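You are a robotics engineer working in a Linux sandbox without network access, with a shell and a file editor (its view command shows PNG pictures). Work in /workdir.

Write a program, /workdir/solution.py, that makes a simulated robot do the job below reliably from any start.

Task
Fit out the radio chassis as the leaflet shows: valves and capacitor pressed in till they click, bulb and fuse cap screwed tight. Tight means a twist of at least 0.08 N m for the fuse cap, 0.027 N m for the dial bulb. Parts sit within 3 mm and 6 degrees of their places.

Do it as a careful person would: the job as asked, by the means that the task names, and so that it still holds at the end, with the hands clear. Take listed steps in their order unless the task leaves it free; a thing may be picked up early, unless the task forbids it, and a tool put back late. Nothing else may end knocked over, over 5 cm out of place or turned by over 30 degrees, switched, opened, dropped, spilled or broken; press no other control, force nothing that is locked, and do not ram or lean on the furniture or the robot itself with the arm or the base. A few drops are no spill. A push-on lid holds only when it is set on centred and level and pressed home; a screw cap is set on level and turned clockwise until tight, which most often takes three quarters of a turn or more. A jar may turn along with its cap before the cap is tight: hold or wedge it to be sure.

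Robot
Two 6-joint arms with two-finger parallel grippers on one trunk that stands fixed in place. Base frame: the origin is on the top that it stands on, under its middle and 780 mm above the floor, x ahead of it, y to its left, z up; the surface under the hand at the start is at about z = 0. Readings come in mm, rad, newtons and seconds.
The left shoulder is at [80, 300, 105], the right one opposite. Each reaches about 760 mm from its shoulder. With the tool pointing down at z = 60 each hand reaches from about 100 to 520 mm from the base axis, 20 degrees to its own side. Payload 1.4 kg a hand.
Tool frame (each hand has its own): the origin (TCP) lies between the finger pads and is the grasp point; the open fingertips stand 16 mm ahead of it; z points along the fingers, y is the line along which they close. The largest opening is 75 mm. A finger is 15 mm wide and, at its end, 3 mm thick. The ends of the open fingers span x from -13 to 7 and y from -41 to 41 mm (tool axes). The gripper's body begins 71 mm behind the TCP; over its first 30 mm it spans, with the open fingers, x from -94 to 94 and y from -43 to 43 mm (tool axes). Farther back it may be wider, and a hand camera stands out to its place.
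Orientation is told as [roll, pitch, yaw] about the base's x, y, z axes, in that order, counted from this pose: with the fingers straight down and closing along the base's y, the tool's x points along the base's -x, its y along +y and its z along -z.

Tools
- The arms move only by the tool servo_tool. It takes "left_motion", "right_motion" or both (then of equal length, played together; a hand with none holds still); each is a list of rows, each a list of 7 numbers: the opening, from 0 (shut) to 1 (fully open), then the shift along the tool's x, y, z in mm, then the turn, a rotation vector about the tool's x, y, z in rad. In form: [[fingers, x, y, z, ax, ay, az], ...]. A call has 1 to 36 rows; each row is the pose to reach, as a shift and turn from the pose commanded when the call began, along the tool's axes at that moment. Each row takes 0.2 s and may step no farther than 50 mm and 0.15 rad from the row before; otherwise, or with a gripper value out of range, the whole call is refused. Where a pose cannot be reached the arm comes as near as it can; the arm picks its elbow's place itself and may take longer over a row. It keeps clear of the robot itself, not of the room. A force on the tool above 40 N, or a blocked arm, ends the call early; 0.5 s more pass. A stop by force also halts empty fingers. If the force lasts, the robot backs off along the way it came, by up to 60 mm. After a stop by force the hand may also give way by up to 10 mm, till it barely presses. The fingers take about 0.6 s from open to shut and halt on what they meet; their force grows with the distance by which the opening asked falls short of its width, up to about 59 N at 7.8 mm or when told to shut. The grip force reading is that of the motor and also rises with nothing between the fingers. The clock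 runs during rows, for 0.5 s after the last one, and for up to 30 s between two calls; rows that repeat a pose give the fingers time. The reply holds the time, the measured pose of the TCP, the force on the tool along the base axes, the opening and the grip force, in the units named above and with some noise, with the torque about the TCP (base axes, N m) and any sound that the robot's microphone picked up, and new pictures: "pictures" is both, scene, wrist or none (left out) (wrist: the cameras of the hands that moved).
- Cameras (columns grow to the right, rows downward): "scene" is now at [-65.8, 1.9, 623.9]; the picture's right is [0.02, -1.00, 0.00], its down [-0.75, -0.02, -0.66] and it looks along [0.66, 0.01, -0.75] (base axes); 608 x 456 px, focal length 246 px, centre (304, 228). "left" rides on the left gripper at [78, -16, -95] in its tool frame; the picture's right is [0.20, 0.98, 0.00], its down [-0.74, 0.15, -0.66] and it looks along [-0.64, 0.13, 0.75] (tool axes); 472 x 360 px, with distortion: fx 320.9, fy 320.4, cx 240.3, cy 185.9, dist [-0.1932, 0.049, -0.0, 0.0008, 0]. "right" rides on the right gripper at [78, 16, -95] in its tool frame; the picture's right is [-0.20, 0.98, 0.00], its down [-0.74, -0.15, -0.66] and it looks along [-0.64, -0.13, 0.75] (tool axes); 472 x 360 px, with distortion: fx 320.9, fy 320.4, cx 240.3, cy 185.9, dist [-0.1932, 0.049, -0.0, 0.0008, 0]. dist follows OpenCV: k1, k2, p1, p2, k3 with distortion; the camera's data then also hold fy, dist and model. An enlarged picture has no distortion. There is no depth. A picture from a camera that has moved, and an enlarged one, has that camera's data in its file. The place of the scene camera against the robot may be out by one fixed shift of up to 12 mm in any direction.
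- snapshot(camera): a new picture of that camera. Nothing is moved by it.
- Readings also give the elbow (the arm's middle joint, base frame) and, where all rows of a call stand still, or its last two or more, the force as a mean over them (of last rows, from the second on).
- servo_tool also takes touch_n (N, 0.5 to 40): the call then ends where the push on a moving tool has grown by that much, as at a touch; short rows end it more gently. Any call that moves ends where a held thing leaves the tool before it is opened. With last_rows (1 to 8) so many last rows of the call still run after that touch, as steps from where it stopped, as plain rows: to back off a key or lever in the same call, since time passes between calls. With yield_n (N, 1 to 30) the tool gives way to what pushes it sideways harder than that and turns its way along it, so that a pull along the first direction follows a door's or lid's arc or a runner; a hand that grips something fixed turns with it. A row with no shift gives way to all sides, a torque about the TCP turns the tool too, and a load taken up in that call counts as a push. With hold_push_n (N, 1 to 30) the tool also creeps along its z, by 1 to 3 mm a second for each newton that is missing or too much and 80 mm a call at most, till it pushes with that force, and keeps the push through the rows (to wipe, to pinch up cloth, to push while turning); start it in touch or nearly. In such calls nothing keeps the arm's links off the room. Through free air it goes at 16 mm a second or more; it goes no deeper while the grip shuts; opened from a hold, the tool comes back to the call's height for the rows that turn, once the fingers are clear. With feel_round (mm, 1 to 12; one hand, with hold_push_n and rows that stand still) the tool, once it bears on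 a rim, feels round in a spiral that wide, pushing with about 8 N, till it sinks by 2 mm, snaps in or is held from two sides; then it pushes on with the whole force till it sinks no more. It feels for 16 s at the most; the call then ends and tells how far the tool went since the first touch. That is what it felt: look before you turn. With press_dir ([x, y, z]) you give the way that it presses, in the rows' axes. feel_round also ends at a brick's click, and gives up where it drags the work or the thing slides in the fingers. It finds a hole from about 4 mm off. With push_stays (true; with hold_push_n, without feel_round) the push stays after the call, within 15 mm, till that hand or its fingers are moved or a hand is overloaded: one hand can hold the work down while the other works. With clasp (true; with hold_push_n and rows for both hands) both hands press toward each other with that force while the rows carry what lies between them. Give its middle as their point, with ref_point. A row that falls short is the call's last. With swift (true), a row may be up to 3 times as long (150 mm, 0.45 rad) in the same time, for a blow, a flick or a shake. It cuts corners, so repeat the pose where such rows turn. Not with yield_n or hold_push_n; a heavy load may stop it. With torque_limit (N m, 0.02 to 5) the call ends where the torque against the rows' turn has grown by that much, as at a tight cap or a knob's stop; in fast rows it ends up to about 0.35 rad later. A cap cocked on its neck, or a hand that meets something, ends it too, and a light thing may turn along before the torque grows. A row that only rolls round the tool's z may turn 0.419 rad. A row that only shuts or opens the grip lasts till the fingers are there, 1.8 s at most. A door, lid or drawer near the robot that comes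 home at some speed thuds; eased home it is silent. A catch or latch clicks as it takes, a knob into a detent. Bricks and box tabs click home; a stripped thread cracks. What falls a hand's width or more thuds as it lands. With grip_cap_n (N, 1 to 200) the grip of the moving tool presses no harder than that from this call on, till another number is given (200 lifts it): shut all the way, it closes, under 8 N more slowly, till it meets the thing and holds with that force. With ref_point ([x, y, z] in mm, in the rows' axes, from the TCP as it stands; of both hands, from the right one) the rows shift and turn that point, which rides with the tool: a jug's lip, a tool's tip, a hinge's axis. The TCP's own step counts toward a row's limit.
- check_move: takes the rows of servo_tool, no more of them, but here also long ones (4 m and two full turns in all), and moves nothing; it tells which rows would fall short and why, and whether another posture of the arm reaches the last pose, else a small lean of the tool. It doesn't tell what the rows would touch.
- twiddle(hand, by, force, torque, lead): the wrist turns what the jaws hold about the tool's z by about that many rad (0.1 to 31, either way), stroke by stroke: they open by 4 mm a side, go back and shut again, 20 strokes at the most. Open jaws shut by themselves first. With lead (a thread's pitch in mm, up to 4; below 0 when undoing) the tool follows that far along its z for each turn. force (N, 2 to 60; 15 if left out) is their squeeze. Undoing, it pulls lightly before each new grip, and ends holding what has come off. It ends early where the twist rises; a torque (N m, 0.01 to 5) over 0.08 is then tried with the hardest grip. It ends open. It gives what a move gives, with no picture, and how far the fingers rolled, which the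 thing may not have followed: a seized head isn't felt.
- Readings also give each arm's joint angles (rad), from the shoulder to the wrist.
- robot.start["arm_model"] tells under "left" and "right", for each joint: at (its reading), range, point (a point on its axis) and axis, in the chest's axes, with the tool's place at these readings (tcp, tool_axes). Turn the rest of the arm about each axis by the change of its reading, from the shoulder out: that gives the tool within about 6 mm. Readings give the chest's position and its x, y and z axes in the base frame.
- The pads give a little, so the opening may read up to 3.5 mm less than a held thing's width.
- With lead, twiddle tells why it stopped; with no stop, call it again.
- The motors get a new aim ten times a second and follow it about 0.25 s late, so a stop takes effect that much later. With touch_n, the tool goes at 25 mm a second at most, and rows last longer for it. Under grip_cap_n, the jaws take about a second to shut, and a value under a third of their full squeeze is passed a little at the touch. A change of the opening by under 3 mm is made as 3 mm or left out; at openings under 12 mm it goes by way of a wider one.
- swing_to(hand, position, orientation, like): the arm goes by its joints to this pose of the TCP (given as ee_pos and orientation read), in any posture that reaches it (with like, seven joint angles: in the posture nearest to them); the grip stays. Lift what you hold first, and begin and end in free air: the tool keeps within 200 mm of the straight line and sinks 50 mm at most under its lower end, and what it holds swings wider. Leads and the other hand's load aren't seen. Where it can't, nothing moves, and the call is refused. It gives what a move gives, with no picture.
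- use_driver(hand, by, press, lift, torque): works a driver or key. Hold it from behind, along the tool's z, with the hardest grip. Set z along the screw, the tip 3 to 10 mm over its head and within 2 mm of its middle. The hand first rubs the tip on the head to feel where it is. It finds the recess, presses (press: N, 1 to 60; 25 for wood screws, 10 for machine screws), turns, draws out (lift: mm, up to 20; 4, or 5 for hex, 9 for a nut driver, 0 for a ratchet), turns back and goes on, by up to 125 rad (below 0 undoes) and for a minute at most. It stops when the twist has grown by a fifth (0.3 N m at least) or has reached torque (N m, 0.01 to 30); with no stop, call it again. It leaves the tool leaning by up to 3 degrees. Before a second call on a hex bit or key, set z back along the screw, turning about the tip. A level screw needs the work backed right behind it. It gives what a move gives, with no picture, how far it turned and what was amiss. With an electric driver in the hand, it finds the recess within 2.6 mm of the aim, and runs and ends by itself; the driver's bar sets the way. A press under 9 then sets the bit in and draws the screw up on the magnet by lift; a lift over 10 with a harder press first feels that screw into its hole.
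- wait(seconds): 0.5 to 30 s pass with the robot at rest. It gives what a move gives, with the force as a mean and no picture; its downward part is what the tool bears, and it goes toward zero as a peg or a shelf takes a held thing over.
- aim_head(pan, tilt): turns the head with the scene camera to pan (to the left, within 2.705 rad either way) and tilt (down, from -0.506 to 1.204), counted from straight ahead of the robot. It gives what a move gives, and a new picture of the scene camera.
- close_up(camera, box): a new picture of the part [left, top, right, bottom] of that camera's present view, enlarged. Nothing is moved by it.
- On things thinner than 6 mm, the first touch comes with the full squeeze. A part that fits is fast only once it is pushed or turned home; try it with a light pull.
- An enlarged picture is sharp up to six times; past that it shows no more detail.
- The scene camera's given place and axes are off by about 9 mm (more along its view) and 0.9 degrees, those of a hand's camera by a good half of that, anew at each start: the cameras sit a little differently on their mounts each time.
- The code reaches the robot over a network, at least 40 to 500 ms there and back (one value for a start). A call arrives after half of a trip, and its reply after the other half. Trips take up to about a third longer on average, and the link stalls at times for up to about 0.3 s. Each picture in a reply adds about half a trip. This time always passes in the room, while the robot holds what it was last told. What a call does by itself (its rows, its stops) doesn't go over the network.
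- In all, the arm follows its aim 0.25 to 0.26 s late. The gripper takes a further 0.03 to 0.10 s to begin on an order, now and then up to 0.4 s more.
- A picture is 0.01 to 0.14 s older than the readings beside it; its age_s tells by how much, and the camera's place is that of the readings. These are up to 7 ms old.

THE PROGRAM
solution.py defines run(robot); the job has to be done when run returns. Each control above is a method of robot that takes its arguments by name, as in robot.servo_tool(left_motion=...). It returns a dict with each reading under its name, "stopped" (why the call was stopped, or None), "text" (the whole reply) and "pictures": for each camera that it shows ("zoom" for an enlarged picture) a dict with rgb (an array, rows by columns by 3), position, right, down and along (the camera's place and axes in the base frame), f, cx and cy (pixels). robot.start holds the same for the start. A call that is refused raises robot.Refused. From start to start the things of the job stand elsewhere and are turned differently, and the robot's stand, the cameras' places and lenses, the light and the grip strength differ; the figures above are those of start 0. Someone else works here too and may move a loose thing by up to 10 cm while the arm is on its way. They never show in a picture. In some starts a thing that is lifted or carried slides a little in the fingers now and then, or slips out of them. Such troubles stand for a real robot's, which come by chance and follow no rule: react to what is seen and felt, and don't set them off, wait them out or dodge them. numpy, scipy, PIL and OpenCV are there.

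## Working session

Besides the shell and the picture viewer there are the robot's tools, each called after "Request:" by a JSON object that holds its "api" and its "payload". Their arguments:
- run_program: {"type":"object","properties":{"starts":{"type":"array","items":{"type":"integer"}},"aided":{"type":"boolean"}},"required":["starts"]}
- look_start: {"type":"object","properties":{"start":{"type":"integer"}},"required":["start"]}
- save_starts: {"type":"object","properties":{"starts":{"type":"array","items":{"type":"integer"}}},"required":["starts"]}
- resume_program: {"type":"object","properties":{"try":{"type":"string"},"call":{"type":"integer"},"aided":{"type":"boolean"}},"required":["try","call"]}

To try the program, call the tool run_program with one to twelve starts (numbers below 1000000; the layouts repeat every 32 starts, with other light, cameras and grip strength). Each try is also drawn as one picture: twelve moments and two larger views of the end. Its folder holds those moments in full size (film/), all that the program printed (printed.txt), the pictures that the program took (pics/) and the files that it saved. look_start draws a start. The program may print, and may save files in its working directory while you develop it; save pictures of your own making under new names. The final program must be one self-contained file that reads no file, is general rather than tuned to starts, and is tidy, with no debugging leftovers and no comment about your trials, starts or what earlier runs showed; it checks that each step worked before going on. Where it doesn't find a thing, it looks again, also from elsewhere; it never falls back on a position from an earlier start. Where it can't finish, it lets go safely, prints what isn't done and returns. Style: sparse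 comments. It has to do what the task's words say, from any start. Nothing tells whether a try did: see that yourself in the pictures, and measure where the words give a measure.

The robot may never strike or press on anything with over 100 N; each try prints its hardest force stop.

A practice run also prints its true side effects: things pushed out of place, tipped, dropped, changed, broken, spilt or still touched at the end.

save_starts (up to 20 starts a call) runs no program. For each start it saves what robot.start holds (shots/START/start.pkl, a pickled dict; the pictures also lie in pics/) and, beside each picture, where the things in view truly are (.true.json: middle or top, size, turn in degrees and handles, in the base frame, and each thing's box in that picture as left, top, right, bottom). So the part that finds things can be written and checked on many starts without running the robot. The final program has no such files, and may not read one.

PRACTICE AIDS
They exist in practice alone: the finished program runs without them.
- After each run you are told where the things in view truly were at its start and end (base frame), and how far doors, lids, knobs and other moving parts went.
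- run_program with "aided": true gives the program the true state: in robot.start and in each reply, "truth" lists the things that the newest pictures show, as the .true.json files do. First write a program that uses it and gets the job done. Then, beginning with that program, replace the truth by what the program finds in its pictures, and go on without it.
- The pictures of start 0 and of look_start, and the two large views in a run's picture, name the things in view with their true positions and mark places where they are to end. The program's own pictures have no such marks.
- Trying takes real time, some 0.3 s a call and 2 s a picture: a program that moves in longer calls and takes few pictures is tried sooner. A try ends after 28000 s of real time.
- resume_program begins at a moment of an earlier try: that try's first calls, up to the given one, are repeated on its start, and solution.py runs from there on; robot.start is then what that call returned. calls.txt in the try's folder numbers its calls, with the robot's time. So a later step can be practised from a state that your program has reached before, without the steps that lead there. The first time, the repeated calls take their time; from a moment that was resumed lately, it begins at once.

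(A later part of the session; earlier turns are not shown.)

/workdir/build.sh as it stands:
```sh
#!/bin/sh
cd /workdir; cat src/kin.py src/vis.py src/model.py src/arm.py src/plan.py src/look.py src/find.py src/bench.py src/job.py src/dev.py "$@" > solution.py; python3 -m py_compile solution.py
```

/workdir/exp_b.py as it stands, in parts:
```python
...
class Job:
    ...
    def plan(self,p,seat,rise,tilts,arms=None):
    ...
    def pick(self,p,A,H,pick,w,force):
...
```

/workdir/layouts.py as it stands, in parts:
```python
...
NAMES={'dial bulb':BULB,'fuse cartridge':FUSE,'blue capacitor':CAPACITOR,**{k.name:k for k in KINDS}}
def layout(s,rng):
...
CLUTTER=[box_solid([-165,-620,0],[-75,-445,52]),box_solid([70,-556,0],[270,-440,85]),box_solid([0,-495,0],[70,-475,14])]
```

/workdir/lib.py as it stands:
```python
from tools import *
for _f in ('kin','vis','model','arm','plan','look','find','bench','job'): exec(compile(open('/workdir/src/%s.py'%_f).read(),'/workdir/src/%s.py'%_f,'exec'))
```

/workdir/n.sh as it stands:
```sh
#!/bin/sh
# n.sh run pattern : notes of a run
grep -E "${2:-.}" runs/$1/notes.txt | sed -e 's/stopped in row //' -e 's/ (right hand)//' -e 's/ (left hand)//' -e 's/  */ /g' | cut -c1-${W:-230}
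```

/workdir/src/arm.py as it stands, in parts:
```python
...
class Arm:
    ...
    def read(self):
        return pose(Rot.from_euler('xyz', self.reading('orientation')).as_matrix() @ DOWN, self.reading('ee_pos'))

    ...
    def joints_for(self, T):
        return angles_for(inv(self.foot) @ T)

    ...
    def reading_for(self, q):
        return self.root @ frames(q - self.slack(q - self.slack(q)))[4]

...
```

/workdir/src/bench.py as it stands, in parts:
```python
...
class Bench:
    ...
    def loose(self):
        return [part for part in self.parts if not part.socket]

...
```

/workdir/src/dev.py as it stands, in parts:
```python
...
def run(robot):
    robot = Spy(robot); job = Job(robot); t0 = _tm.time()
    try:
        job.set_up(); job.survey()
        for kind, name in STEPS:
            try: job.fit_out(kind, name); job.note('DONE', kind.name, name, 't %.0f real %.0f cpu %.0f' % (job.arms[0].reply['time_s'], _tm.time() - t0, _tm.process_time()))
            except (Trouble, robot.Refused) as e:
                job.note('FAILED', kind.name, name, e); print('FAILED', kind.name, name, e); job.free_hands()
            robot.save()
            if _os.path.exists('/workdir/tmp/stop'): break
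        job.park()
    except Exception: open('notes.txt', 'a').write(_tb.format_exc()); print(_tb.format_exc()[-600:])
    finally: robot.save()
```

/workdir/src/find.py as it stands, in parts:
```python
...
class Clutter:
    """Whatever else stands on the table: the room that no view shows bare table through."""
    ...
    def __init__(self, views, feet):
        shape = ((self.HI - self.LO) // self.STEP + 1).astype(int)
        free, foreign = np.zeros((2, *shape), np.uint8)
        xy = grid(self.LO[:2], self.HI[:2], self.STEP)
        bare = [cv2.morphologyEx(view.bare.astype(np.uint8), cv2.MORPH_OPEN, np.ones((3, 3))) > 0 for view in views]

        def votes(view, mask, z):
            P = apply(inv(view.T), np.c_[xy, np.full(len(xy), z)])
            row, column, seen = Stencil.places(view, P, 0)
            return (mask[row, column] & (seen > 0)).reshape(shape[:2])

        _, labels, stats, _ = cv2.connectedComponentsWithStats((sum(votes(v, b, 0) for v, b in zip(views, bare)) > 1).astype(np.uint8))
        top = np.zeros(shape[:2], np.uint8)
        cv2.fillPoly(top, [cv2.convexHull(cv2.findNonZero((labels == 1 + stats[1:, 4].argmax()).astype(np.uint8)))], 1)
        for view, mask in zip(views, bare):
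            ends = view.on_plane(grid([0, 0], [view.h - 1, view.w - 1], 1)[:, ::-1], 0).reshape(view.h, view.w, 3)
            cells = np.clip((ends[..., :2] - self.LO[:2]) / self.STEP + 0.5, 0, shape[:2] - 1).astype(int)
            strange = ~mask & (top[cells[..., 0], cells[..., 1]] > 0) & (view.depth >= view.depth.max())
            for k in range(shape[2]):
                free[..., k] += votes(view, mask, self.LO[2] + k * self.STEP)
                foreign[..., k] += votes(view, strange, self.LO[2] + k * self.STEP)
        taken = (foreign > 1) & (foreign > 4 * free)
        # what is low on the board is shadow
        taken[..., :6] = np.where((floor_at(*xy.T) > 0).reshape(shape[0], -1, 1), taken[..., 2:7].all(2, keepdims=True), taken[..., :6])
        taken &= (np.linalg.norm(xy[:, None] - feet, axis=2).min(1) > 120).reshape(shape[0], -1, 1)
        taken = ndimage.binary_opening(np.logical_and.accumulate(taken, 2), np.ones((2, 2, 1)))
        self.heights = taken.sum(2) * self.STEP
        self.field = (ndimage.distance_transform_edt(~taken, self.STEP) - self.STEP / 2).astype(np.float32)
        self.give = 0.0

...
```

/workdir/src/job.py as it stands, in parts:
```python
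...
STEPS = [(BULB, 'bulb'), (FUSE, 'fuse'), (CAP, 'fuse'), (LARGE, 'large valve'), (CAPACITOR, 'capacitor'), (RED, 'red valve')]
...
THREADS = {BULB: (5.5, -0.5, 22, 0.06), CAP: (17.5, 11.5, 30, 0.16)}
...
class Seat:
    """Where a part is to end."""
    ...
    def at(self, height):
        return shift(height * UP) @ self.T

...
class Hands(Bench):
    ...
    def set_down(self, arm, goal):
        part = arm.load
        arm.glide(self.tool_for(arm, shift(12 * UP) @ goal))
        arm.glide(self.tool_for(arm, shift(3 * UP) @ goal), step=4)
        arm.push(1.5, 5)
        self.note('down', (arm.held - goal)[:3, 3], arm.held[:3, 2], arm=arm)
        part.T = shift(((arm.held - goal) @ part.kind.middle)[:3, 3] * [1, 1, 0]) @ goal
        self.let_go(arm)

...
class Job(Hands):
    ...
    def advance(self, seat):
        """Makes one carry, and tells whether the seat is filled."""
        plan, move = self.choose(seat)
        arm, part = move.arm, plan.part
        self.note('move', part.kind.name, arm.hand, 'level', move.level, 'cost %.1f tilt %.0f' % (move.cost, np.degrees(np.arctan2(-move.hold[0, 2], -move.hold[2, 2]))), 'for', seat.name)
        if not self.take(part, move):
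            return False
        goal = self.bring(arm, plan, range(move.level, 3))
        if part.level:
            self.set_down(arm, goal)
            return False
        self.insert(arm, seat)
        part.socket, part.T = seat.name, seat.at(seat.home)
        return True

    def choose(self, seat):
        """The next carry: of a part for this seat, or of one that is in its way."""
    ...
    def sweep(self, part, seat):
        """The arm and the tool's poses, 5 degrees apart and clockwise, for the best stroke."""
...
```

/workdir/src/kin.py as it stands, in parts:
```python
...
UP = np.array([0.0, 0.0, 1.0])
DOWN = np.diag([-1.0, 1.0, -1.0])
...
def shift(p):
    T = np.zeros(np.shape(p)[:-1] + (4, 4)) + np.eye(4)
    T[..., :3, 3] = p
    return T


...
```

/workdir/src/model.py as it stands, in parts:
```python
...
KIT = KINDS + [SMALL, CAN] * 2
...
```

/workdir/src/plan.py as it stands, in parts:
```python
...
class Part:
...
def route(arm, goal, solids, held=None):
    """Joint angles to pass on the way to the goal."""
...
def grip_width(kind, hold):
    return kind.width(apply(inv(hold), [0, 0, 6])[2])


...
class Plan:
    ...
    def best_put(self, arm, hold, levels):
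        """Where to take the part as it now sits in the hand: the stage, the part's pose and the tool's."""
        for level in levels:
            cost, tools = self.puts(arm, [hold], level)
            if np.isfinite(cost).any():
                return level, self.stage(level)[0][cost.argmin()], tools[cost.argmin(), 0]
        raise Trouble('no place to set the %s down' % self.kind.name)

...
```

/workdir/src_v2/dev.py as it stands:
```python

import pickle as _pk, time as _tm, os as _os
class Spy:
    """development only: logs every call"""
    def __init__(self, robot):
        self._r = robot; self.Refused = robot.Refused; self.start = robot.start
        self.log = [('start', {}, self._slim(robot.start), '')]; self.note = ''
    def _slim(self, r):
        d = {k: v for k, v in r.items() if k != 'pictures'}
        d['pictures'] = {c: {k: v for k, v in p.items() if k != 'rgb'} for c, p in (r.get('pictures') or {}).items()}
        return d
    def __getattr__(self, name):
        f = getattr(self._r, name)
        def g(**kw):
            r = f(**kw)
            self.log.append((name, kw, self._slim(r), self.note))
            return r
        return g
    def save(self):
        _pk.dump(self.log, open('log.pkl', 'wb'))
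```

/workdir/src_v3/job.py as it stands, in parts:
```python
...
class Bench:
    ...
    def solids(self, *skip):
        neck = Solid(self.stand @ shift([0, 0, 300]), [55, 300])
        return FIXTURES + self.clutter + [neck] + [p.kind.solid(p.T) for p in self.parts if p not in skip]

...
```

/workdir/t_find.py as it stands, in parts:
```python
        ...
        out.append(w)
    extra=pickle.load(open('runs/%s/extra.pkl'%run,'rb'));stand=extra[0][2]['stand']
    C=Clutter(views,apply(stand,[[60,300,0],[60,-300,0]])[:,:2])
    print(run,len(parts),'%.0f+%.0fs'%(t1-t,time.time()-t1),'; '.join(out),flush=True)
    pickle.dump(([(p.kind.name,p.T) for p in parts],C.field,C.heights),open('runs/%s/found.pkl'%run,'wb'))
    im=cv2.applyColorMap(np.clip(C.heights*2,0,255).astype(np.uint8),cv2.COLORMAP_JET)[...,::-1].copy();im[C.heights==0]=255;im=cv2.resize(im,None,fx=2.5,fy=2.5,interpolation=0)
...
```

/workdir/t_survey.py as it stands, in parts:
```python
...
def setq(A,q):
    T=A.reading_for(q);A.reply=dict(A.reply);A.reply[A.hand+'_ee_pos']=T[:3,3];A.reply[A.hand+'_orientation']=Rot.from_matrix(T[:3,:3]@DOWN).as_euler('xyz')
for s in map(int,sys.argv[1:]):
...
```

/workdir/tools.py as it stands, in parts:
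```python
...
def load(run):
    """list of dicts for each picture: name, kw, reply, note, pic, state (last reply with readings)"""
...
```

```bash
cd /workdir && cat > t_plan.py <<'E'
from layouts import *
import time
def setq(A,q):
    T=A.reading_for(q);A.reply=dict(A.reply);A.reply[A.hand+'_ee_pos']=T[:3,3];A.reply[A.hand+'_orientation']=Rot.from_matrix(T[:3,:3]@DOWN).as_euler('xyz')
class Box:
    give=0
    def distance(s,P):return np.min([c.distance(P) for c in CLUTTER],0)+s.give
for s in sys.argv[1:]:
    J=Job.__new__(Job);rng=np.random.default_rng(1)
    if '_' in s:
        arms,_,W=layout(int(s.split('start')[1])%32,rng);ps,field,heights=pickle.load(open('runs/%s/found.pkl'%s,'rb'));ps=[(NAMES[n],T) for n,T in ps]
        C=Clutter.__new__(Clutter);C.field,C.give=field,0;W=pickle.load(open('runs/%s/extra.pkl'%s,'rb'))[0][2]['stand']
        for A in arms:A.stand=W
    else: arms,ps,W=layout(int(s),np.random.default_rng(int(s)));C=Box()
    J.arms,J.parts,J.clutter,J.stand=arms,[Part(k,T) for k,T in ps],[C],W;out=[];t0=time.time();tr=0
    home={A:A.joints_for(A.rest) for A in arms}
    for A in arms:setq(A,home[A])
    for kind,name in STEPS:
        seat=Seat(kind,name);txt=kind.name[:3]+':'
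        for hop in range(9):
            try:plan,m=J.choose(seat)
            except Trouble as e:
                txt+='FAIL';c=[p for p in J.loose() if p.kind is kind]
                if c:c[0].socket,c[0].T=name,seat.at(seat.home)
                break
            p,A=plan.part,m.arm;p.level,goal,put=plan.best_put(A,m.hold,[m.level]);w=grip_width(p.kind,m.hold)
            txt+='%s%s%s%d/%d(%.0f) '%('' if p.kind is kind else '[%s]'%p.kind.name[:3],'G'*int(C.give/6),A.hand[0].upper(),m.level,np.degrees(np.arctan2(-m.hold[0,2],-m.hold[2,2])).round(),m.cost)
            O=arms[1-arms.index(A)];setq(O,home[O]);t=time.time()
            try:
                A.reply[A.hand+'_opening']=w+11;A.grip=(w+11)/75
                route(A,A.joints_for(m.pick@shift([0,0,-50])),J.solids()+O.solids());setq(A,A.joints_for(shift(30*UP)@m.pick));A.reply[A.hand+'_opening']=w
                route(A,A.joints_for(shift((30 if m.level else p.kind.rise)*UP)@put),J.solids(p)+O.solids(),(p.kind,m.hold));p.T=goal;setq(A,A.joints_for(put@shift([0,0,-30])));A.reply[A.hand+'_opening']=w+7;A.grip=0
                if m.level==0:route(A,home[A],J.solids()+O.solids());setq(A,home[A])
            except Trouble as e: txt+='NOROUTE ';p.T=goal;setq(A,home[A])
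            tr+=time.time()-t
            if plan.seat is None:p.level=3
            if m.level==0:
                p.socket,p.T=name,seat.at(seat.home)
                if kind in THREADS:
                    try:a,tools=J.sweep(p,seat);txt+='S%s%d'%(a.hand[0],len(tools))
                    except Trouble:txt+='NOSWEEP'
                break
        out.append(txt)
    print(s,'%.0fs/%.0fs'%(time.time()-t0,tr),' '.join(out),flush=True)
E
./py - <<'E'
def sub(f,a,b,n=1):
    s=open(f).read(); assert s.count(a)>=1,(f,a); open(f,'w').write(s.replace(a,b,n))
sub('src/job.py',"""        part.T = shift(((arm.held - goal) @ part.kind.middle)[:3, 3] * [1, 1, 0]) @ goal
""","""        part.T = shift(((arm.held - goal) @ part.kind.middle)[:3, 3] * [1, 1, 0]) @ goal
""")
sub('src/job.py',"""            self.set_down(arm, goal)
            return False
""","""            self.set_down(arm, goal)
            part.level = 3 if plan.seat is None else part.level
            return False
""")
E
(./py t_plan.py 010_start32 010_start33 010_start34 010_start35 6 9 10 11 > tmp/f1.txt 2>&1 &  ./py t_plan.py 010_start36 010_start37 010_start38 010_start39 12 13 14 15 8 > tmp/f2.txt 2>&1; wait); cat tmp/f1.txt tmp/f2.txt
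```

```text
010_start32 27s/8s bul:[red]R1/20(0) R2/-80(11) R1/62(5) R0/20(0) Sr25 fus:R0/20(5)  fus:R0/20(0) Sr25 lar:L0/20(0)  cap:R1/-55(5) L0/30(1)  red:R0/20(0)  sma:L1/-48(5) L0/20(0)  sma:L2/110(10) R1/-48(5) L0/20(0)  sma:L2/-90(12) L1/-48(5) L0/20(0)  scr:L0/20(0)  scr:R0/30(1)  scr:L2/-90(7) L1/-48(3) R0/20(0)  cop:R0/20(1)  sil:L1/55(5) L0/20(0) 
010_start33 22s/7s bul:R2/-80(12) R1/62(5) R0/20(0) Sr25 fus:R2/110(19) R1/70(10) R0/20(3)  fus:R0/20(1) Sr25 lar:L0/30(1)  cap:R1/-55(7) R0/30(1)  red:R0/20(0)  sma:L2/90(9) R1/-48(5) L0/20(0)  sma:R1/-55(10) L0/20(0)  sma:R2/-80(10) R1/-48(5) R0/20(0)  scr:L0/20(0)  scr:R0/20(1)  scr:R0/30(1)  cop:R0/20(1)  sil:L0/20(0) 
010_start34 22s/7s bul:R1/70(4) R0/20(0) Sr25 fus:R0/30(4)  fus:R0/20(0) Sr25 lar:L0/30(1)  cap:R1/-48(5) R0/30(1)  red:R2/-90(7) R1/-48(4) R0/20(0)  sma:L1/-48(5) R0/20(0)  sma:L2/-90(17) L1/-48(5) R0/20(0)  sma:L2/100(10) R1/-48(5) R0/20(0)  scr:L0/20(0)  scr:R0/20(0)  scr:L1/55(6) R0/20(0)  cop:R0/20(1)  sil:L0/20(0) 
010_start35 25s/8s bul:R1/-62(8) R0/20(1) Sr25 fus:R0/20(3)  fus:R0/20(0) Sr25 lar:L0/20(0)  cap:R2/-90(8) R1/-48(4) L0/30(1)  red:R1/-55(6) R0/20(0)  sma:L2/100(10) R1/-48(5) L0/20(0)  sma:L2/-90(11) L1/55(5) L0/20(0)  sma:L2/100(14) R1/-48(5) R0/20(0)  scr:L0/20(0)  scr:L0/20(0)  scr:R0/20(0)  cop:R0/20(1)  sil:L0/20(1) 
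6 21s/6s bul:R2/110(9) L1/70(4) R0/20(0) Sr25 fus:R0/20(3)  fus:R0/20(0) Sr25 lar:L0/20(0)  cap:R1/-48(10) L0/30(1)  red:R2/110(9) L1/-48(3) R0/20(0)  sma:L1/-48(5) L0/20(0)  sma:L2/100(10) R1/-48(5) R0/20(0)  sma:L2/-90(17) L1/55(5) R0/20(0)  scr:L0/20(0)  scr:L0/20(0)  scr:R0/20(0)  cop:R0/20(1)  sil:L1/-48(5) L0/20(1) 
9 27s/11s bul:R1/-62(6) R0/20(0) Sr25 fus:R0/10(3)  fus:R2/-100(9) R1/62(5) R0/20(1) Sr25 lar:L0/20(0)  cap:R1/62(8) R0/30(1)  red:R0/20(0)  sma:L2/110(11) R1/-48(5) L0/20(0)  sma:L1/55(8) L0/20(0)  sma:L2/-100(11) L1/-48(4) R0/20(0)  scr:L0/20(0)  scr:L0/20(1)  scr:R0/30(1)  cop:R2/-90(10) R1/-48(4) R0/20(0)  sil:L0/20(0) 
10 23s/6s bul:R1/-55(7) R0/20(1) Sr25 fus:R0/30(4)  fus:FAIL lar:L0/30(1)  cap:R2/-90(8) R1/-48(5) R0/30(1)  red:R2/100(9) L1/-48(3) R0/20(0)  sma:L2/100(9) R1/55(5) R0/20(0)  sma:L2/-80(9) L1/-48(5) R0/20(0)  sma:R2/110(12) L1/-48(4) R0/20(0)  scr:L0/20(0)  scr:R0/20(1)  scr:R0/30(1)  cop:R0/20(1)  sil:L0/20(0) 
11 23s/6s bul:R1/70(8) R0/20(0) Sr25 fus:R0/10(3)  fus:R2/125(9) L1/62(5) R0/20(1) Sr25 lar:L0/30(1)  cap:R2/100(8) L1/-48(4) R0/30(1)  red:R0/20(0)  sma:R1/-48(4) R0/20(0)  sma:R2/-70(11) R1/-48(5) R0/20(0)  sma:[sil]L1/20(0) L1/-55(7) R0/20(0)  scr:L0/20(1)  scr:R0/20(0)  scr:L2/110(7) R1/-48(3) R0/20(0)  cop:FAIL sil:L0/20(0) 
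010_start36 19s/6s bul:R2/-100(9) R1/62(5) R0/20(0) Sr25 fus:R0/20(3)  fus:R0/20(1) Sr25 lar:L1/-55(7) R0/20(0)  cap:R1/-48(5) R0/30(1)  red:R0/20(0)  sma:L1/55(9) L0/20(0)  sma:R2/-90(9) R1/-48(5) R0/20(0)  sma:L2/-80(10) L1/-48(4) R0/20(0)  scr:L0/20(0)  scr:R0/20(0)  scr:R0/30(1)  cop:R0/20(1)  sil:L0/20(1) 
010_start37 20s/6s bul:R2/-100(9) R1/70(4) R0/20(0) Sr25 fus:L2/-100(16) R1/70(10) R0/20(3)  fus:R0/20(0) Sr25 lar:L0/20(0)  cap:R2/125(9) L1/-48(4) R0/30(1)  red:R0/20(0)  sma:L1/-48(5) L0/20(0)  sma:L1/-48(5) L0/20(0)  sma:L1/55(8) R0/20(0)  scr:L0/20(0)  scr:L0/20(0)  scr:R0/20(0)  cop:R0/20(1)  sil:L0/20(1) 
010_start38 26s/8s bul:R2/100(9) L1/70(4) R0/20(0) Sr25 fus:R0/20(3)  fus:R0/20(0) Sr25 lar:L0/20(0)  cap:R1/-55(10) L0/30(1)  red:R2/90(8) L1/-48(3) R0/20(0)  sma:L2/90(9) R1/-48(5) L0/20(0)  sma:R2/-100(11) R1/-48(4) R0/20(0)  sma:L2/-125(24) R1/-48(4) R0/20(0)  scr:L0/20(0)  scr:L0/20(0)  scr:R0/20(0)  cop:R0/20(1)  sil:L1/-48(5) L0/20(1) 
010_start39 22s/8s bul:R1/70(5) R0/20(0) Sr25 fus:R0/20(3)  fus:R0/20(0) Sr25 lar:L0/20(0)  cap:R2/100(7) L1/-48(4) L0/30(1)  red:R1/55(4) R0/20(0)  sma:L1/-48(5) L0/20(0)  sma:L1/-48(5) R0/20(0)  sma:R1/-48(8) R0/20(0)  scr:L0/20(0)  scr:L0/20(1)  scr:R0/20(0)  cop:R0/20(0)  sil:L2/110(8) R1/-48(4) L0/20(0) 
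12 17s/5s bul:R2/100(8) R1/70(5) R0/20(0) Sr25 fus:R0/20(3)  fus:R0/20(0) Sr25 lar:L0/20(0)  cap:R1/-48(4) L0/30(1)  red:R0/20(0)  sma:L1/-48(4) L0/20(0)  sma:R1/-48(4) L0/20(0)  sma:L1/-48(4) R0/20(0)  scr:L0/20(1)  scr:R0/30(1)  scr:FAIL cop:R2/110(7) L1/-48(4) L0/20(1)  sil:FAIL
13 18s/6s bul:L1/-55(8) R0/20(0) Sr25 fus:R0/20(3)  fus:R0/20(0) Sr25 lar:L0/20(0)  cap:R2/-70(8) R1/-48(4) L0/20(1)  red:R0/20(0)  sma:L2/90(9) R1/-48(5) L0/20(0)  sma:L2/-90(12) L1/-48(5) L0/20(0)  sma:FAIL scr:L0/20(0)  scr:R0/30(1)  scr:L0/30(1)  cop:L1/-55(6) L0/20(1)  sil:L1/-48(5) L0/20(1) 
14 19s/5s bul:R1/70(5) R0/20(0) Sr25 fus:R0/10(3)  fus:R0/20(0) Sr25 lar:L0/30(1)  cap:FAIL red:R0/20(0)  sma:L2/90(9) R1/-48(5) L0/20(0)  sma:L2/-80(9) L1/-48(5) R0/20(0)  sma:R2/-100(10) R1/-48(4) R0/20(0)  scr:L0/20(0)  scr:R0/20(0)  scr:R0/30(1)  cop:R0/20(0)  sil:L1/-48(5) L0/20(0) 
15 17s/6s bul:R1/70(6) R0/20(0) Sr25 fus:R0/10(3)  fus:FAIL lar:L0/30(1)  cap:R1/-48(4) R0/30(1)  red:R0/20(0)  sma:L1/-48(5) R0/20(0)  sma:R1/-48(8) R0/20(0)  sma:L2/100(9) R1/55(5) R0/20(0)  scr:L0/20(0)  scr:R0/20(0)  scr:R0/30(1)  cop:FAIL sil:L0/20(1) 
8 20s/7s bul:FAIL fus:R0/20(3)  fus:R0/20(0) Sr25 lar:L0/20(0)  cap:R1/62(12) L0/30(1)  red:R0/20(0)  sma:L1/55(5) L0/20(0)  sma:L1/55(6) L0/20(0)  sma:L2/-80(9) L1/-48(5) L0/20(0)  scr:L0/20(0)  scr:L0/20(0)  scr:R0/20(0)  cop:R0/20(0)  sil:L0/20(1) 
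```

```bash
cd /workdir && ./py - <<'E'
from layouts import *
from collections import Counter
for s in (8,10,11,12,13,14,15):
    _,ps,_=layout(s,np.random.default_rng(0));print(s,'not in truth list:',list((Counter(k.name for k in KIT)-Counter(k.name for k,_ in ps)).elements()))
def sub(f,a,b,n=1):
    s=open(f).read(); assert s.count(a)>=1,(f,a); open(f,'w').write(s.replace(a,b,n))
sub('src/dev.py',"if _os.path.exists('/workdir/tmp/stop'): break","if _tm.time() - t0 > float(open('/workdir/tmp/limit').read()): break")
E
echo 1500 > tmp/limit; ./build.sh
```

```text
8 not in truth list: ['bulb']
10 not in truth list: ['fuse cap']
11 not in truth list: ['copper coil']
12 not in truth list: ['screening can', 'silver coil']
13 not in truth list: ['small valve']
14 not in truth list: ['capacitor']
15 not in truth list: ['fuse cap', 'copper coil']
```

Request:
{"api": "run_program", "payload": {"starts": [32,34,39], "aided": true}}

```text
start 32: the program ran to its end; ended at 1251 s after 704 calls; force stops 0; side effects: none; picture: runs/011_start32/film.png
truly, at the start (base frame, mm): radio chassis middle [384.0, 20.0, 59.0], turned -90.0 degrees; screening can middle [390.0, 235.0, 44.0], turned -90.0 degrees; screening can middle [236.0, 249.0, 16.0], turned -88.0 degrees; screening can middle [359.0, -183.0, 44.0], turned -180.0 degrees; copper coil middle [283.0, -234.0, 37.0], turned -113.0 degrees; fuse cartridge middle [276.0, -110.0, 27.0], turned -15.0 degrees; small valve middle [259.0, 99.0, 11.0], turned 172.0 degrees; small valve middle [469.0, 380.0, 20.0], turned -137.0 degrees; small valve middle [496.0, 314.0, 20.0], turned 17.0 degrees; large valve middle [465.0, 235.0, 55.0], turned -90.0 degrees; red valve middle [465.0, -195.0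, 49.0], turned -90.0 degrees; blue capacitor middle [397.0, -426.0, 15.0], turned 45.0 degrees; fuse cap middle [375.0, -305.0, 24.0], turned 109.0 degrees; dial bulb middle [416.0, -210.0, 17.0], turned 121.0 degrees; rechargeable battery middle [300.0, -440.0, 25.0], turned -71.0 degrees; number wheel middle [505.0, -470.0, 52.0], turned to 0.0 degrees (shut 0.0, open 270.0)
truly, at the end (base frame, mm): radio chassis middle [384.0, 20.0, 59.0], turned -90.0 degrees; screening can middle [390.0, 235.0, 44.0], turned -90.0 degrees; screening can middle [236.0, 249.0, 16.0], turned -88.0 degrees; screening can middle [359.0, -183.0, 44.0], turned -180.0 degrees; silver coil middle [228.0, 437.0, 13.0], turned -37.0 degrees; copper coil middle [283.0, -234.0, 37.0], turned -113.0 degrees; fuse cartridge middle [436.0, -114.0, 88.0], turned 16.0 degrees; small valve middle [259.0, 99.0, 11.0], turned 172.0 degrees; small valve middle [469.0, 380.0, 20.0], turned -137.0 degrees; small valve middle [496.0, 314.0, 20.0], turned 17.0 degrees; large valve middle [465.0, 235.0, 55.0], turned -90.0 degrees; red valve middle [151.0, 86.0, 40.0], turned -25.0 degrees; blue capacitor middle [397.0, -426.0, 15.0], turned 45.0 degrees; fuse cap middle [376.0, -305.0, 24.0], turned 109.0 degrees; dial bulb middle [382.0, -125.0, 74.0], turned 175.0 degrees; rechargeable battery middle [300.0, -440.0, 25.0], turned -71.0 degrees
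truly, parts that move: number wheel turns from 0 (shut) to 270 (open) degrees: 0 at the start, 0 to 0 on the way, 0 at the end; coin counter switch slides from 0 (shut) to 25 (open) mm: 0 at the start, 0 to 0 on the way, 0 at the end; embosser lever turns from 0 (shut) to 35 (open) degrees: -0 at the start, -0 to -0 on the way, -0 at the end
FAILED fuse fuse no fuse was found

start 34: the program ran to its end; ended at 3645 s after 1402 calls; force stops 0; side effects: none; picture: runs/011_start34/film.png
truly, at the start (base frame, mm): radio chassis middle [384.0, -80.0, 59.0], turned -90.0 degrees; screening can middle [390.0, 135.0, 44.0], turned -90.0 degrees; screening can middle [455.0, 330.0, 17.0], turned -1.0 degrees; screening can middle [362.0, -298.0, 44.0], turned -42.0 degrees; silver coil middle [402.0, 236.0, 37.0], turned -13.0 degrees; copper coil middle [528.0, -440.0, 28.0], turned 177.0 degrees; fuse cartridge middle [315.0, -295.0, 27.0], turned -90.0 degrees; small valve middle [220.0, 62.0, 11.0], turned -20.0 degrees; small valve middle [327.0, 328.0, 11.0], turned -172.0 degrees; small valve middle [368.0, 332.0, 11.0], turned 76.0 degrees; large valve middle [465.0, 135.0, 55.0], turned -90.0 degrees; red valve middle [452.0, -291.0, 25.0], turned -39.0 degrees; blue capacitor middle [477.0, -430.0, 24.0], turned 148.0 degrees; fuse cap middle [351.0, -453.0, 24.0], turned 106.0 degrees; radio board middle [390.0, -80.0, 9.0], turned -90.0 degrees; rechargeable battery middle [300.0, -540.0, 25.0], turned -71.0 degrees
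truly, at the end (base frame, mm): radio chassis middle [384.0, -79.0, 59.0], turned -90.0 degrees; screening can middle [390.0, 136.0, 44.0], turned -90.0 degrees; screening can middle [455.0, 330.0, 17.0], turned -2.0 degrees; screening can middle [362.0, -297.0, 44.0], turned -42.0 degrees; silver coil middle [402.0, 237.0, 37.0], turned -13.0 degrees; copper coil middle [528.0, -440.0, 28.0], turned 177.0 degrees; small valve middle [220.0, 62.0, 11.0], turned -20.0 degrees; small valve middle [327.0, 328.0, 11.0], turned -172.0 degrees; small valve middle [368.0, 332.0, 11.0], turned 76.0 degrees; large valve middle [465.0, 136.0, 55.0], turned -90.0 degrees; red valve middle [452.0, -291.0, 25.0], turned -39.0 degrees; blue capacitor middle [477.0, -429.0, 24.0], turned 148.0 degrees; fuse cap middle [438.0, -214.0, 93.0], turned -4.0 degrees; dial bulb middle [382.0, -224.0, 74.0], turned 160.0 degrees; battery middle [240.0, -540.0, 25.0], turned -48.0 degrees; rechargeable battery middle [300.0, -540.0, 25.0], turned -71.0 degrees
truly, parts that move: number wheel turns from 0 (shut) to 270 (open) degrees: 0 at the start, 0 to 0 on the way, 0 at the end; coin counter switch slides from 0 (shut) to 25 (open) mm: 0 at the start, 0 to 0 on the way, 0 at the end
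FAILED fuse fuse no fuse was found
FAILED fuse cap fuse the fuse cap does not get tight

start 39: the program ran to its end; ended at 3177 s after 1409 calls; force stops 0; side effects: none; picture: runs/011_start39/film.png
truly, at the start (base frame, mm): radio chassis middle [384.0, 20.0, 59.0], turned -90.0 degrees; screening can middle [374.0, 237.0, 44.0], turned 145.0 degrees; screening can middle [350.0, -195.0, 44.0], turned 105.0 degrees; silver coil middle [548.0, 345.0, 13.0], turned -134.0 degrees; copper coil middle [462.0, -386.0, 28.0], turned 78.0 degrees; fuse cartridge middle [292.0, -178.0, 27.0], turned -6.0 degrees; small valve middle [246.0, 136.0, 11.0], turned -159.0 degrees; small valve middle [327.0, 420.0, 11.0], turned 72.0 degrees; small valve middle [487.0, 452.0, 11.0], turned 72.0 degrees; large valve middle [465.0, 235.0, 55.0], turned -90.0 degrees; red valve middle [412.0, -194.0, 24.0], turned 160.0 degrees; blue capacitor middle [499.0, -303.0, 24.0], turned 108.0 degrees; fuse cap middle [353.0, -325.0, 24.0], turned 3.0 degrees; dial bulb middle [262.0, -382.0, 8.0], turned -113.0 degrees; rechargeable battery middle [300.0, -440.0, 25.0], turned -71.0 degrees; number wheel middle [505.0, -470.0, 52.0], turned to 0.0 degrees (shut 0.0, open 270.0)
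truly, at the end (base frame, mm): radio chassis middle [383.0, 21.0, 59.0], turned -90.0 degrees; screening can middle [374.0, 237.0, 44.0], turned 145.0 degrees; screening can middle [196.0, 397.0, 35.0], turned 109.0 degrees; screening can middle [350.0, -195.0, 44.0], turned 105.0 degrees; silver coil middle [548.0, 345.0, 13.0], turned -134.0 degrees; copper coil middle [462.0, -386.0, 28.0], turned 78.0 degrees; small valve middle [246.0, 136.0, 11.0], turned -159.0 degrees; small valve middle [327.0, 420.0, 11.0], turned 72.0 degrees; small valve middle [487.0, 452.0, 11.0], turned 72.0 degrees; large valve middle [465.0, 235.0, 55.0], turned -90.0 degrees; red valve middle [411.0, -194.0, 24.0], turned 160.0 degrees; blue capacitor middle [499.0, -302.0, 24.0], turned 108.0 degrees; fuse cap middle [437.0, -114.0, 92.0], turned 74.0 degrees; dial bulb middle [381.0, -124.0, 74.0], turned 154.0 degrees; battery middle [240.0, -440.0, 25.0], turned -48.0 degrees; rechargeable battery middle [300.0, -440.0, 25.0], turned -71.0 degrees
truly, parts that move: number wheel turns from 0 (shut) to 270 (open) degrees: 0 at the start, 0 to 0 on the way, 0 at the end; coin counter switch slides from 0 (shut) to 25 (open) mm: 0 at the start, 0 to 0 on the way, 0 at the end
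FAILED fuse fuse no fuse was found
FAILED fuse cap fuse the fuse cap does not get tight
```

```bash
cd /workdir; W=200 ./n.sh 011_start32 | tail -n +18 | grep -v stroke | head -90
```

```text
86 move red valve right level 1 cost 0.1 tilt 20 for bulb
88 confirm red valve 0.87 181 flip -120.66 moved [-1.42 1.33 -0.28] 0.37
90 at [ 0.14 -0.9 -1.16] | F [-3.5, 0.4, 0.6] M [-0.02, 0.03, -0.07] o 43.1 g 0 
93 hold 0.9 165 slid [-0.8 0.3 -0.78] 1.1 | F [-0.9, -0.6, -2.8] M [0.03, -0.07, 0.0] o 30.4 g 59 
95 hold 0.9 165 slid [-0.02 -0.04 -0.09] 0.13 | F [0.3, 2.8, 1.5] M [-0.06, 0.01, 0.01] o 30.4 g 59 
98 down [ 0.22 -0.06 2.85] [0. 0. 1.] | F [-1.6, -5.4, 1.3] M [0.02, -0.04, -0.03] o 30.4 g 59 
100 move bulb right level 2 cost 11.0 tilt -80 for bulb
102 confirm bulb 0.9 71 flip -41.4 moved [-1.35 0.26 1.38] 3.92
104 at [-0.94 1.52 -0.32] | F [-0.1, -0.5, 1.6] M [0.0, 0.06, 0.01] o 26.4 g 0 
107 hold 0.85 61 slid [ 0.41 -0.13 -0.89] 1.26 | F [-0.5, 0.5, -2.3] M [0.02, -0.04, 0.02] o 14.6 g 22 
110 hold 0.85 62 slid [ 0.11 0.04 -0.2 ] 0.24 | F [2.5, 2.9, -0.7] M [0.01, 0.01, -0.01] o 14.6 g 23 
113 down [0.15 0.52 1.95] [ 0.71 -0.71 -0. ] | F [0.4, 0.8, 4.6] M [0.0, -0.01, 0.02] o 14.6 g 23 
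115 move bulb right level 1 cost 4.8 tilt 70 for bulb
118 confirm bulb 0.89 60 flip -33.03 moved [-1.79 1.32 1.52] 0.4
120 at [-0.9 0.44 -0.65] | F [0.2, -0.5, 2.4] M [-0.04, 0.05, 0.02] o 26.4 g 0 
123 hold 0.91 45 slid [ 1.2 -0.19 0.13] 0.09 | F [0.9, -0.1, -2.9] M [0.04, -0.02, -0.02] o 14.6 g 21 
126 hold 0.91 47 slid [ 0.26 -0.05 -0.34] 0.33 | F [0.7, 3.5, 1.0] M [-0.05, -0.02, -0.05] o 14.6 g 21 
129 down [0.84 1.32 0.5 ] [-0.01 -0. 1. ] | F [0.1, 1.1, 3.4] M [-0.03, 0.08, 0.09] o 14.6 g 22 
131 move bulb right level 0 cost 0.3 tilt 20 for bulb
133 confirm bulb 0.9 74 flip -43.37 moved [-0.62 -1.03 0.73] 0.19
135 at [ 0.47 0.46 -0.07] | F [-1.4, -0.9, 1.3] M [-0.04, 0.02, -0.02] o 26.7 g 0 
138 hold 0.91 50 slid [-0.1 -0.13 -0.27] 0.17 | F [0.0, -0.1, -2.4] M [0.0, -0.02, 0.03] o 14.6 g 23 
140 hold 0.93 51 slid [-0. 0.07 0.03] 0.04 | F [5.1, 3.0, 2.2] M [-0.04, -0.03, -0.05] o 14.6 g 23 
142 sight 0.83 1020 [-0.07 -0.55 -1.49]
142 hold 0.89 51 slid [-0.13 -0.03 0.15] 0.27 | F [5.1, 3.0, 2.2] M [-0.04, -0.03, -0.05] o 14.6 g 23 
142 FOOT [ 0.7 -0.6 40.95] [-0.01 -0. ] true [ 0.2 0. 40.5] 173.0 0
145 sight 0.82 797 [1.26 0.27 1.31]
145 hold 0.93 51 slid [ 0.01 -0.04 -0.07] 0.13 | F [-0.9, 0.1, 2.6] M [-0.02, 0.03, 0.0] o 14.6 g 23 
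145 FOOT [ 0.47 -0.68 20.21] [0. 0.] true [ 0.2 0. 20.5] 173.0 0
151 sight 0.8 675 [0.13 0.04 0.09]
151 hold 0.91 37 slid [-0.01 -0.06 0.04] 0.19 | F [-0.9, -0.7, 6.6] M [-0.07, 0.03, 0.0] o 14.6 g 23 
151 FOOT [-0.23 0.19 4.74] [-0.01 -0. ] true [-0.8 1. 5.5] 173.0 0
156 sight 0.8 933 [-0.26 -0.09 -0.62]
156 EXAMINE 0.9 64 [-0.23 0.11 4.73] [0. 0.] true [-0.8 1. 5.5] 173.0 0
159 sight 0.82 755 [ 1.62 -0.52 -0.67]
228 sight 0.81 620 [ 0.28 0.22 -0.54]
228 EXAMINE 0.87 59 [-0.22 0.02 -0.75] [0. 0.01] true [-0.8 1. -0.5] 175.0 0
228 DONE bulb bulb t 117 real 748 cpu 140
231 move fuse right level 0 cost 4.4 tilt 20 for fuse
233 confirm fuse 0.78 108 flip 3.63 moved [ 0.22 0.05 -0.34] 0.34
235 at [ 1.14 -1.05 0.97] | F [-0.3, 0.8, 2.0] M [-0.09, 0.0, -0.03] o 24.8 g 0 
238 hold 0.8 75 slid [-0.91 0.17 0.14] 0.81 | F [0.0, -0.8, -2.7] M [-0.01, -0.05, 0.0] o 11.8 g 59 
240 hold 0.82 74 slid [-0.45 -0.07 0.43] 1.13 | F [1.2, 1.5, 1.6] M [-0.03, 0.02, -0.02] o 11.8 g 59 
242 sight 0.92 537 [0.45 0.07 0.13]
242 hold 0.82 75 slid [-0.15 0.01 0.22] 0.32 | F [1.2, 1.5, 1.6] M [-0.03, 0.02, -0.02] o 11.8 g 59 
242 FOOT [ 0.32 1.04 37.1 ] [-0.01 -0.02] true [-2. 0.9 38.5] 16.0 1
245 sight 0.92 481 [ 0.73 -0.94 -0. ]
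245 hold 0.82 75 slid [ 0.09 0.03 -0.03] 0.23 | F [-4.6, -2.1, -2.7] M [0.02, -0.02, 0.05] o 11.8 g 59 
245 FOOT [ 0.19 -0.3 27.76] [ 0.01 -0. ] true [-2. -0.1 28.5] 16.0 2
251 sight 0.9 439 [-0.27 1.01 0.45]
251 hold 0.8 56 slid [ 0.17 -0.1 -0.12] 0.38 | F [1.9, 1.3, 6.2] M [-0.08, 0.02, -0.01] o 11.8 g 59 
251 FOOT [ 1.53 0.67 14.15] [-0.01 0.01] true [-1. 0.9 15.5] 16.0 2
252 sink [ 1.17 1.71 13.97] true [-1. 0.9 15.5] 16.0 2 | F [-6.3, -2.9, 0.8] M [0.03, -0.07, 0.0] o 11.8 g 59 
253 sink [ 1.18 1.41 12.97] | F [-4.1, -1.5, 6.2] M [0.05, -0.06, 0.01] o 11.5 g 59 
254 sink [ 1.42 1.49 10.72] | F [-5.7, -2.2, 8.3] M [0.0, -0.1, 0.02] o 11.5 g 59 
259 sight 0.91 543 [-0. -0.48 -0.98]
259 EXAMINE 0.84 88 [-0.03 0.17 12.49] [-0. 0.01] true [-1. 1.9 12.5] 16.0 2
263 sight 0.91 571 [ 0.42 -0.41 0.25]
267 press 12 [-6.64 -3.93 64.61] | F [-3.4, -1.5, 9.5] M [-0.05, -0.05, 0.02] o 0.0 g 45 
272 sight 0.9 493 [-0.14 0.01 -0.09]
272 EXAMINE 0.83 90 [-0.07 0.17 12.63] [-0.01 0.01] true [-1. 1.9 12.5] 16.0 2
276 sight 0.91 573 [ 0.38 -0.16 -0.09]
280 press 12 [-7.63 -3.43 64.26] | F [-1.4, -1.6, 10.9] M [0.02, -0.02, 0.02] o 0.0 g 45 
285 sight 0.91 483 [ 0.53 -0.87 0.26]
285 EXAMINE 0.83 90 [-0.06 0.17 12.61] [-0.01 0.01] true [ 0. 1.9 12.5] 16.0 2
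285 TROUBLE the fuse is not home
325 survey 14 capacitor 0.10 [ 8. -446. 15.] [-0.7 0.7 -0. ]; red valve 0.08 [-239. 66. 40.] [0. 0. 1.]; copper coil 0.10 [-107. -254. 37.] [0. 0. 1.]; screening can 0.04 [ -31. -204. 44.] [0. 0. 1.];
325 move fuse right level 0 cost 2.7 tilt 20 for fuse
327 confirm fuse 0.85 80 flip 1.08 moved [-0.56 0.37 -0.52] 0.17
329 at [-0.21 0.55 0.18] | F [0.3, -0.4, 1.6] M [-0.03, 0.04, 0.01] o 23.9 g 0 
332 hold 0.82 75 slid [-0.51 -0.37 0.5 ] 0.67 | F [-0.1, 0.9, -2.0] M [0.03, -0.03, 0.01] o 11.8 g 59 
334 hold 0.82 73 slid [-0.21 0.01 0.29] 0.21 | F [6.8, 2.9, 1.8] M [-0.07, 0.04, -0.01] o 11.8 g 59 
336 sight 0.91 529 [ 0.11 0.44 -0.49]
336 hold 0.81 74 slid [-0.1 -0. 0.17] 0.24 | F [6.8, 2.9, 1.8] M [-0.07, 0.04, -0.01] o 11.8 g 59 
336 FOOT [-1.09 -0.61 35.49] [ 0. -0.] true [-3. -0.1 36.5] 16.0 2
339 sight 0.9 507 [ 0.17 -0.34 0.66]
339 hold 0.81 74 slid [0.07 0.02 0.06] 0.37 | F [-3.6, -2.0, 0.3] M [-0.02, 0.0, 0.01] o 11.8 g 59 
339 FOOT [-0.48 -0.36 30.64] [ 0.01 -0. ] true [-2. -0.1 31.5] 16.0 2
345 sight 0.88 437 [0.12 0.41 0.06]
345 hold 0.8 56 slid [ 0.24 0.02 -0.2 ] 0.6 | F [3.0, 1.2, 7.7] M [-0.03, 0.04, -0.01] o 11.8 g 59 
345 FOOT [ 1.53 0.79 14.17] [-0.01 0.01] true [ 0. 1.9 15.5] 16.0 1
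346 sink [ 1.53 1.1 13.87] true [ 0. 1.9 15.5] 16.0 1 | F [-6.0, -1.7, 1.6] M [0.02, -0.06, -0.03] o 11.8 g 59 
347 sink [ 1.66 1.08 12.32] | F [-4.2, -2.9, 7.3] M [0.04, -0.11, -0.01] o 11.8 g 59 
348 sink [ 1.4 1.3 10.63] | F [-2.8, -1.9, 10.1] M [0.01, -0.04, 0.0] o 11.8 g 59 
353 sight 0.89 557 [-0.73 0.06 -0.41]
353 EXAMINE 0.82 88 [-0.02 0.2 12.53] [-0.01 0.01] true [ 0. 1.9 12.5] 16.0 1
357 sight 0.9 570 [ 0.17 -0.17 0.3 ]
361 press 12 [-7.64 -3.31 64.62] | F [1.1, -1.2, 13.0] M [0.01, 0.01, 0.04] o 0.0 g 0 
366 sight 0.91 492 [ 0.65 -0.75 -0.38]
366 EXAMINE 0.83 90 [-0.05 0.16 12.56] [-0.01 0.01] true [ 0. 1.9 12.5] 16.0 1
```

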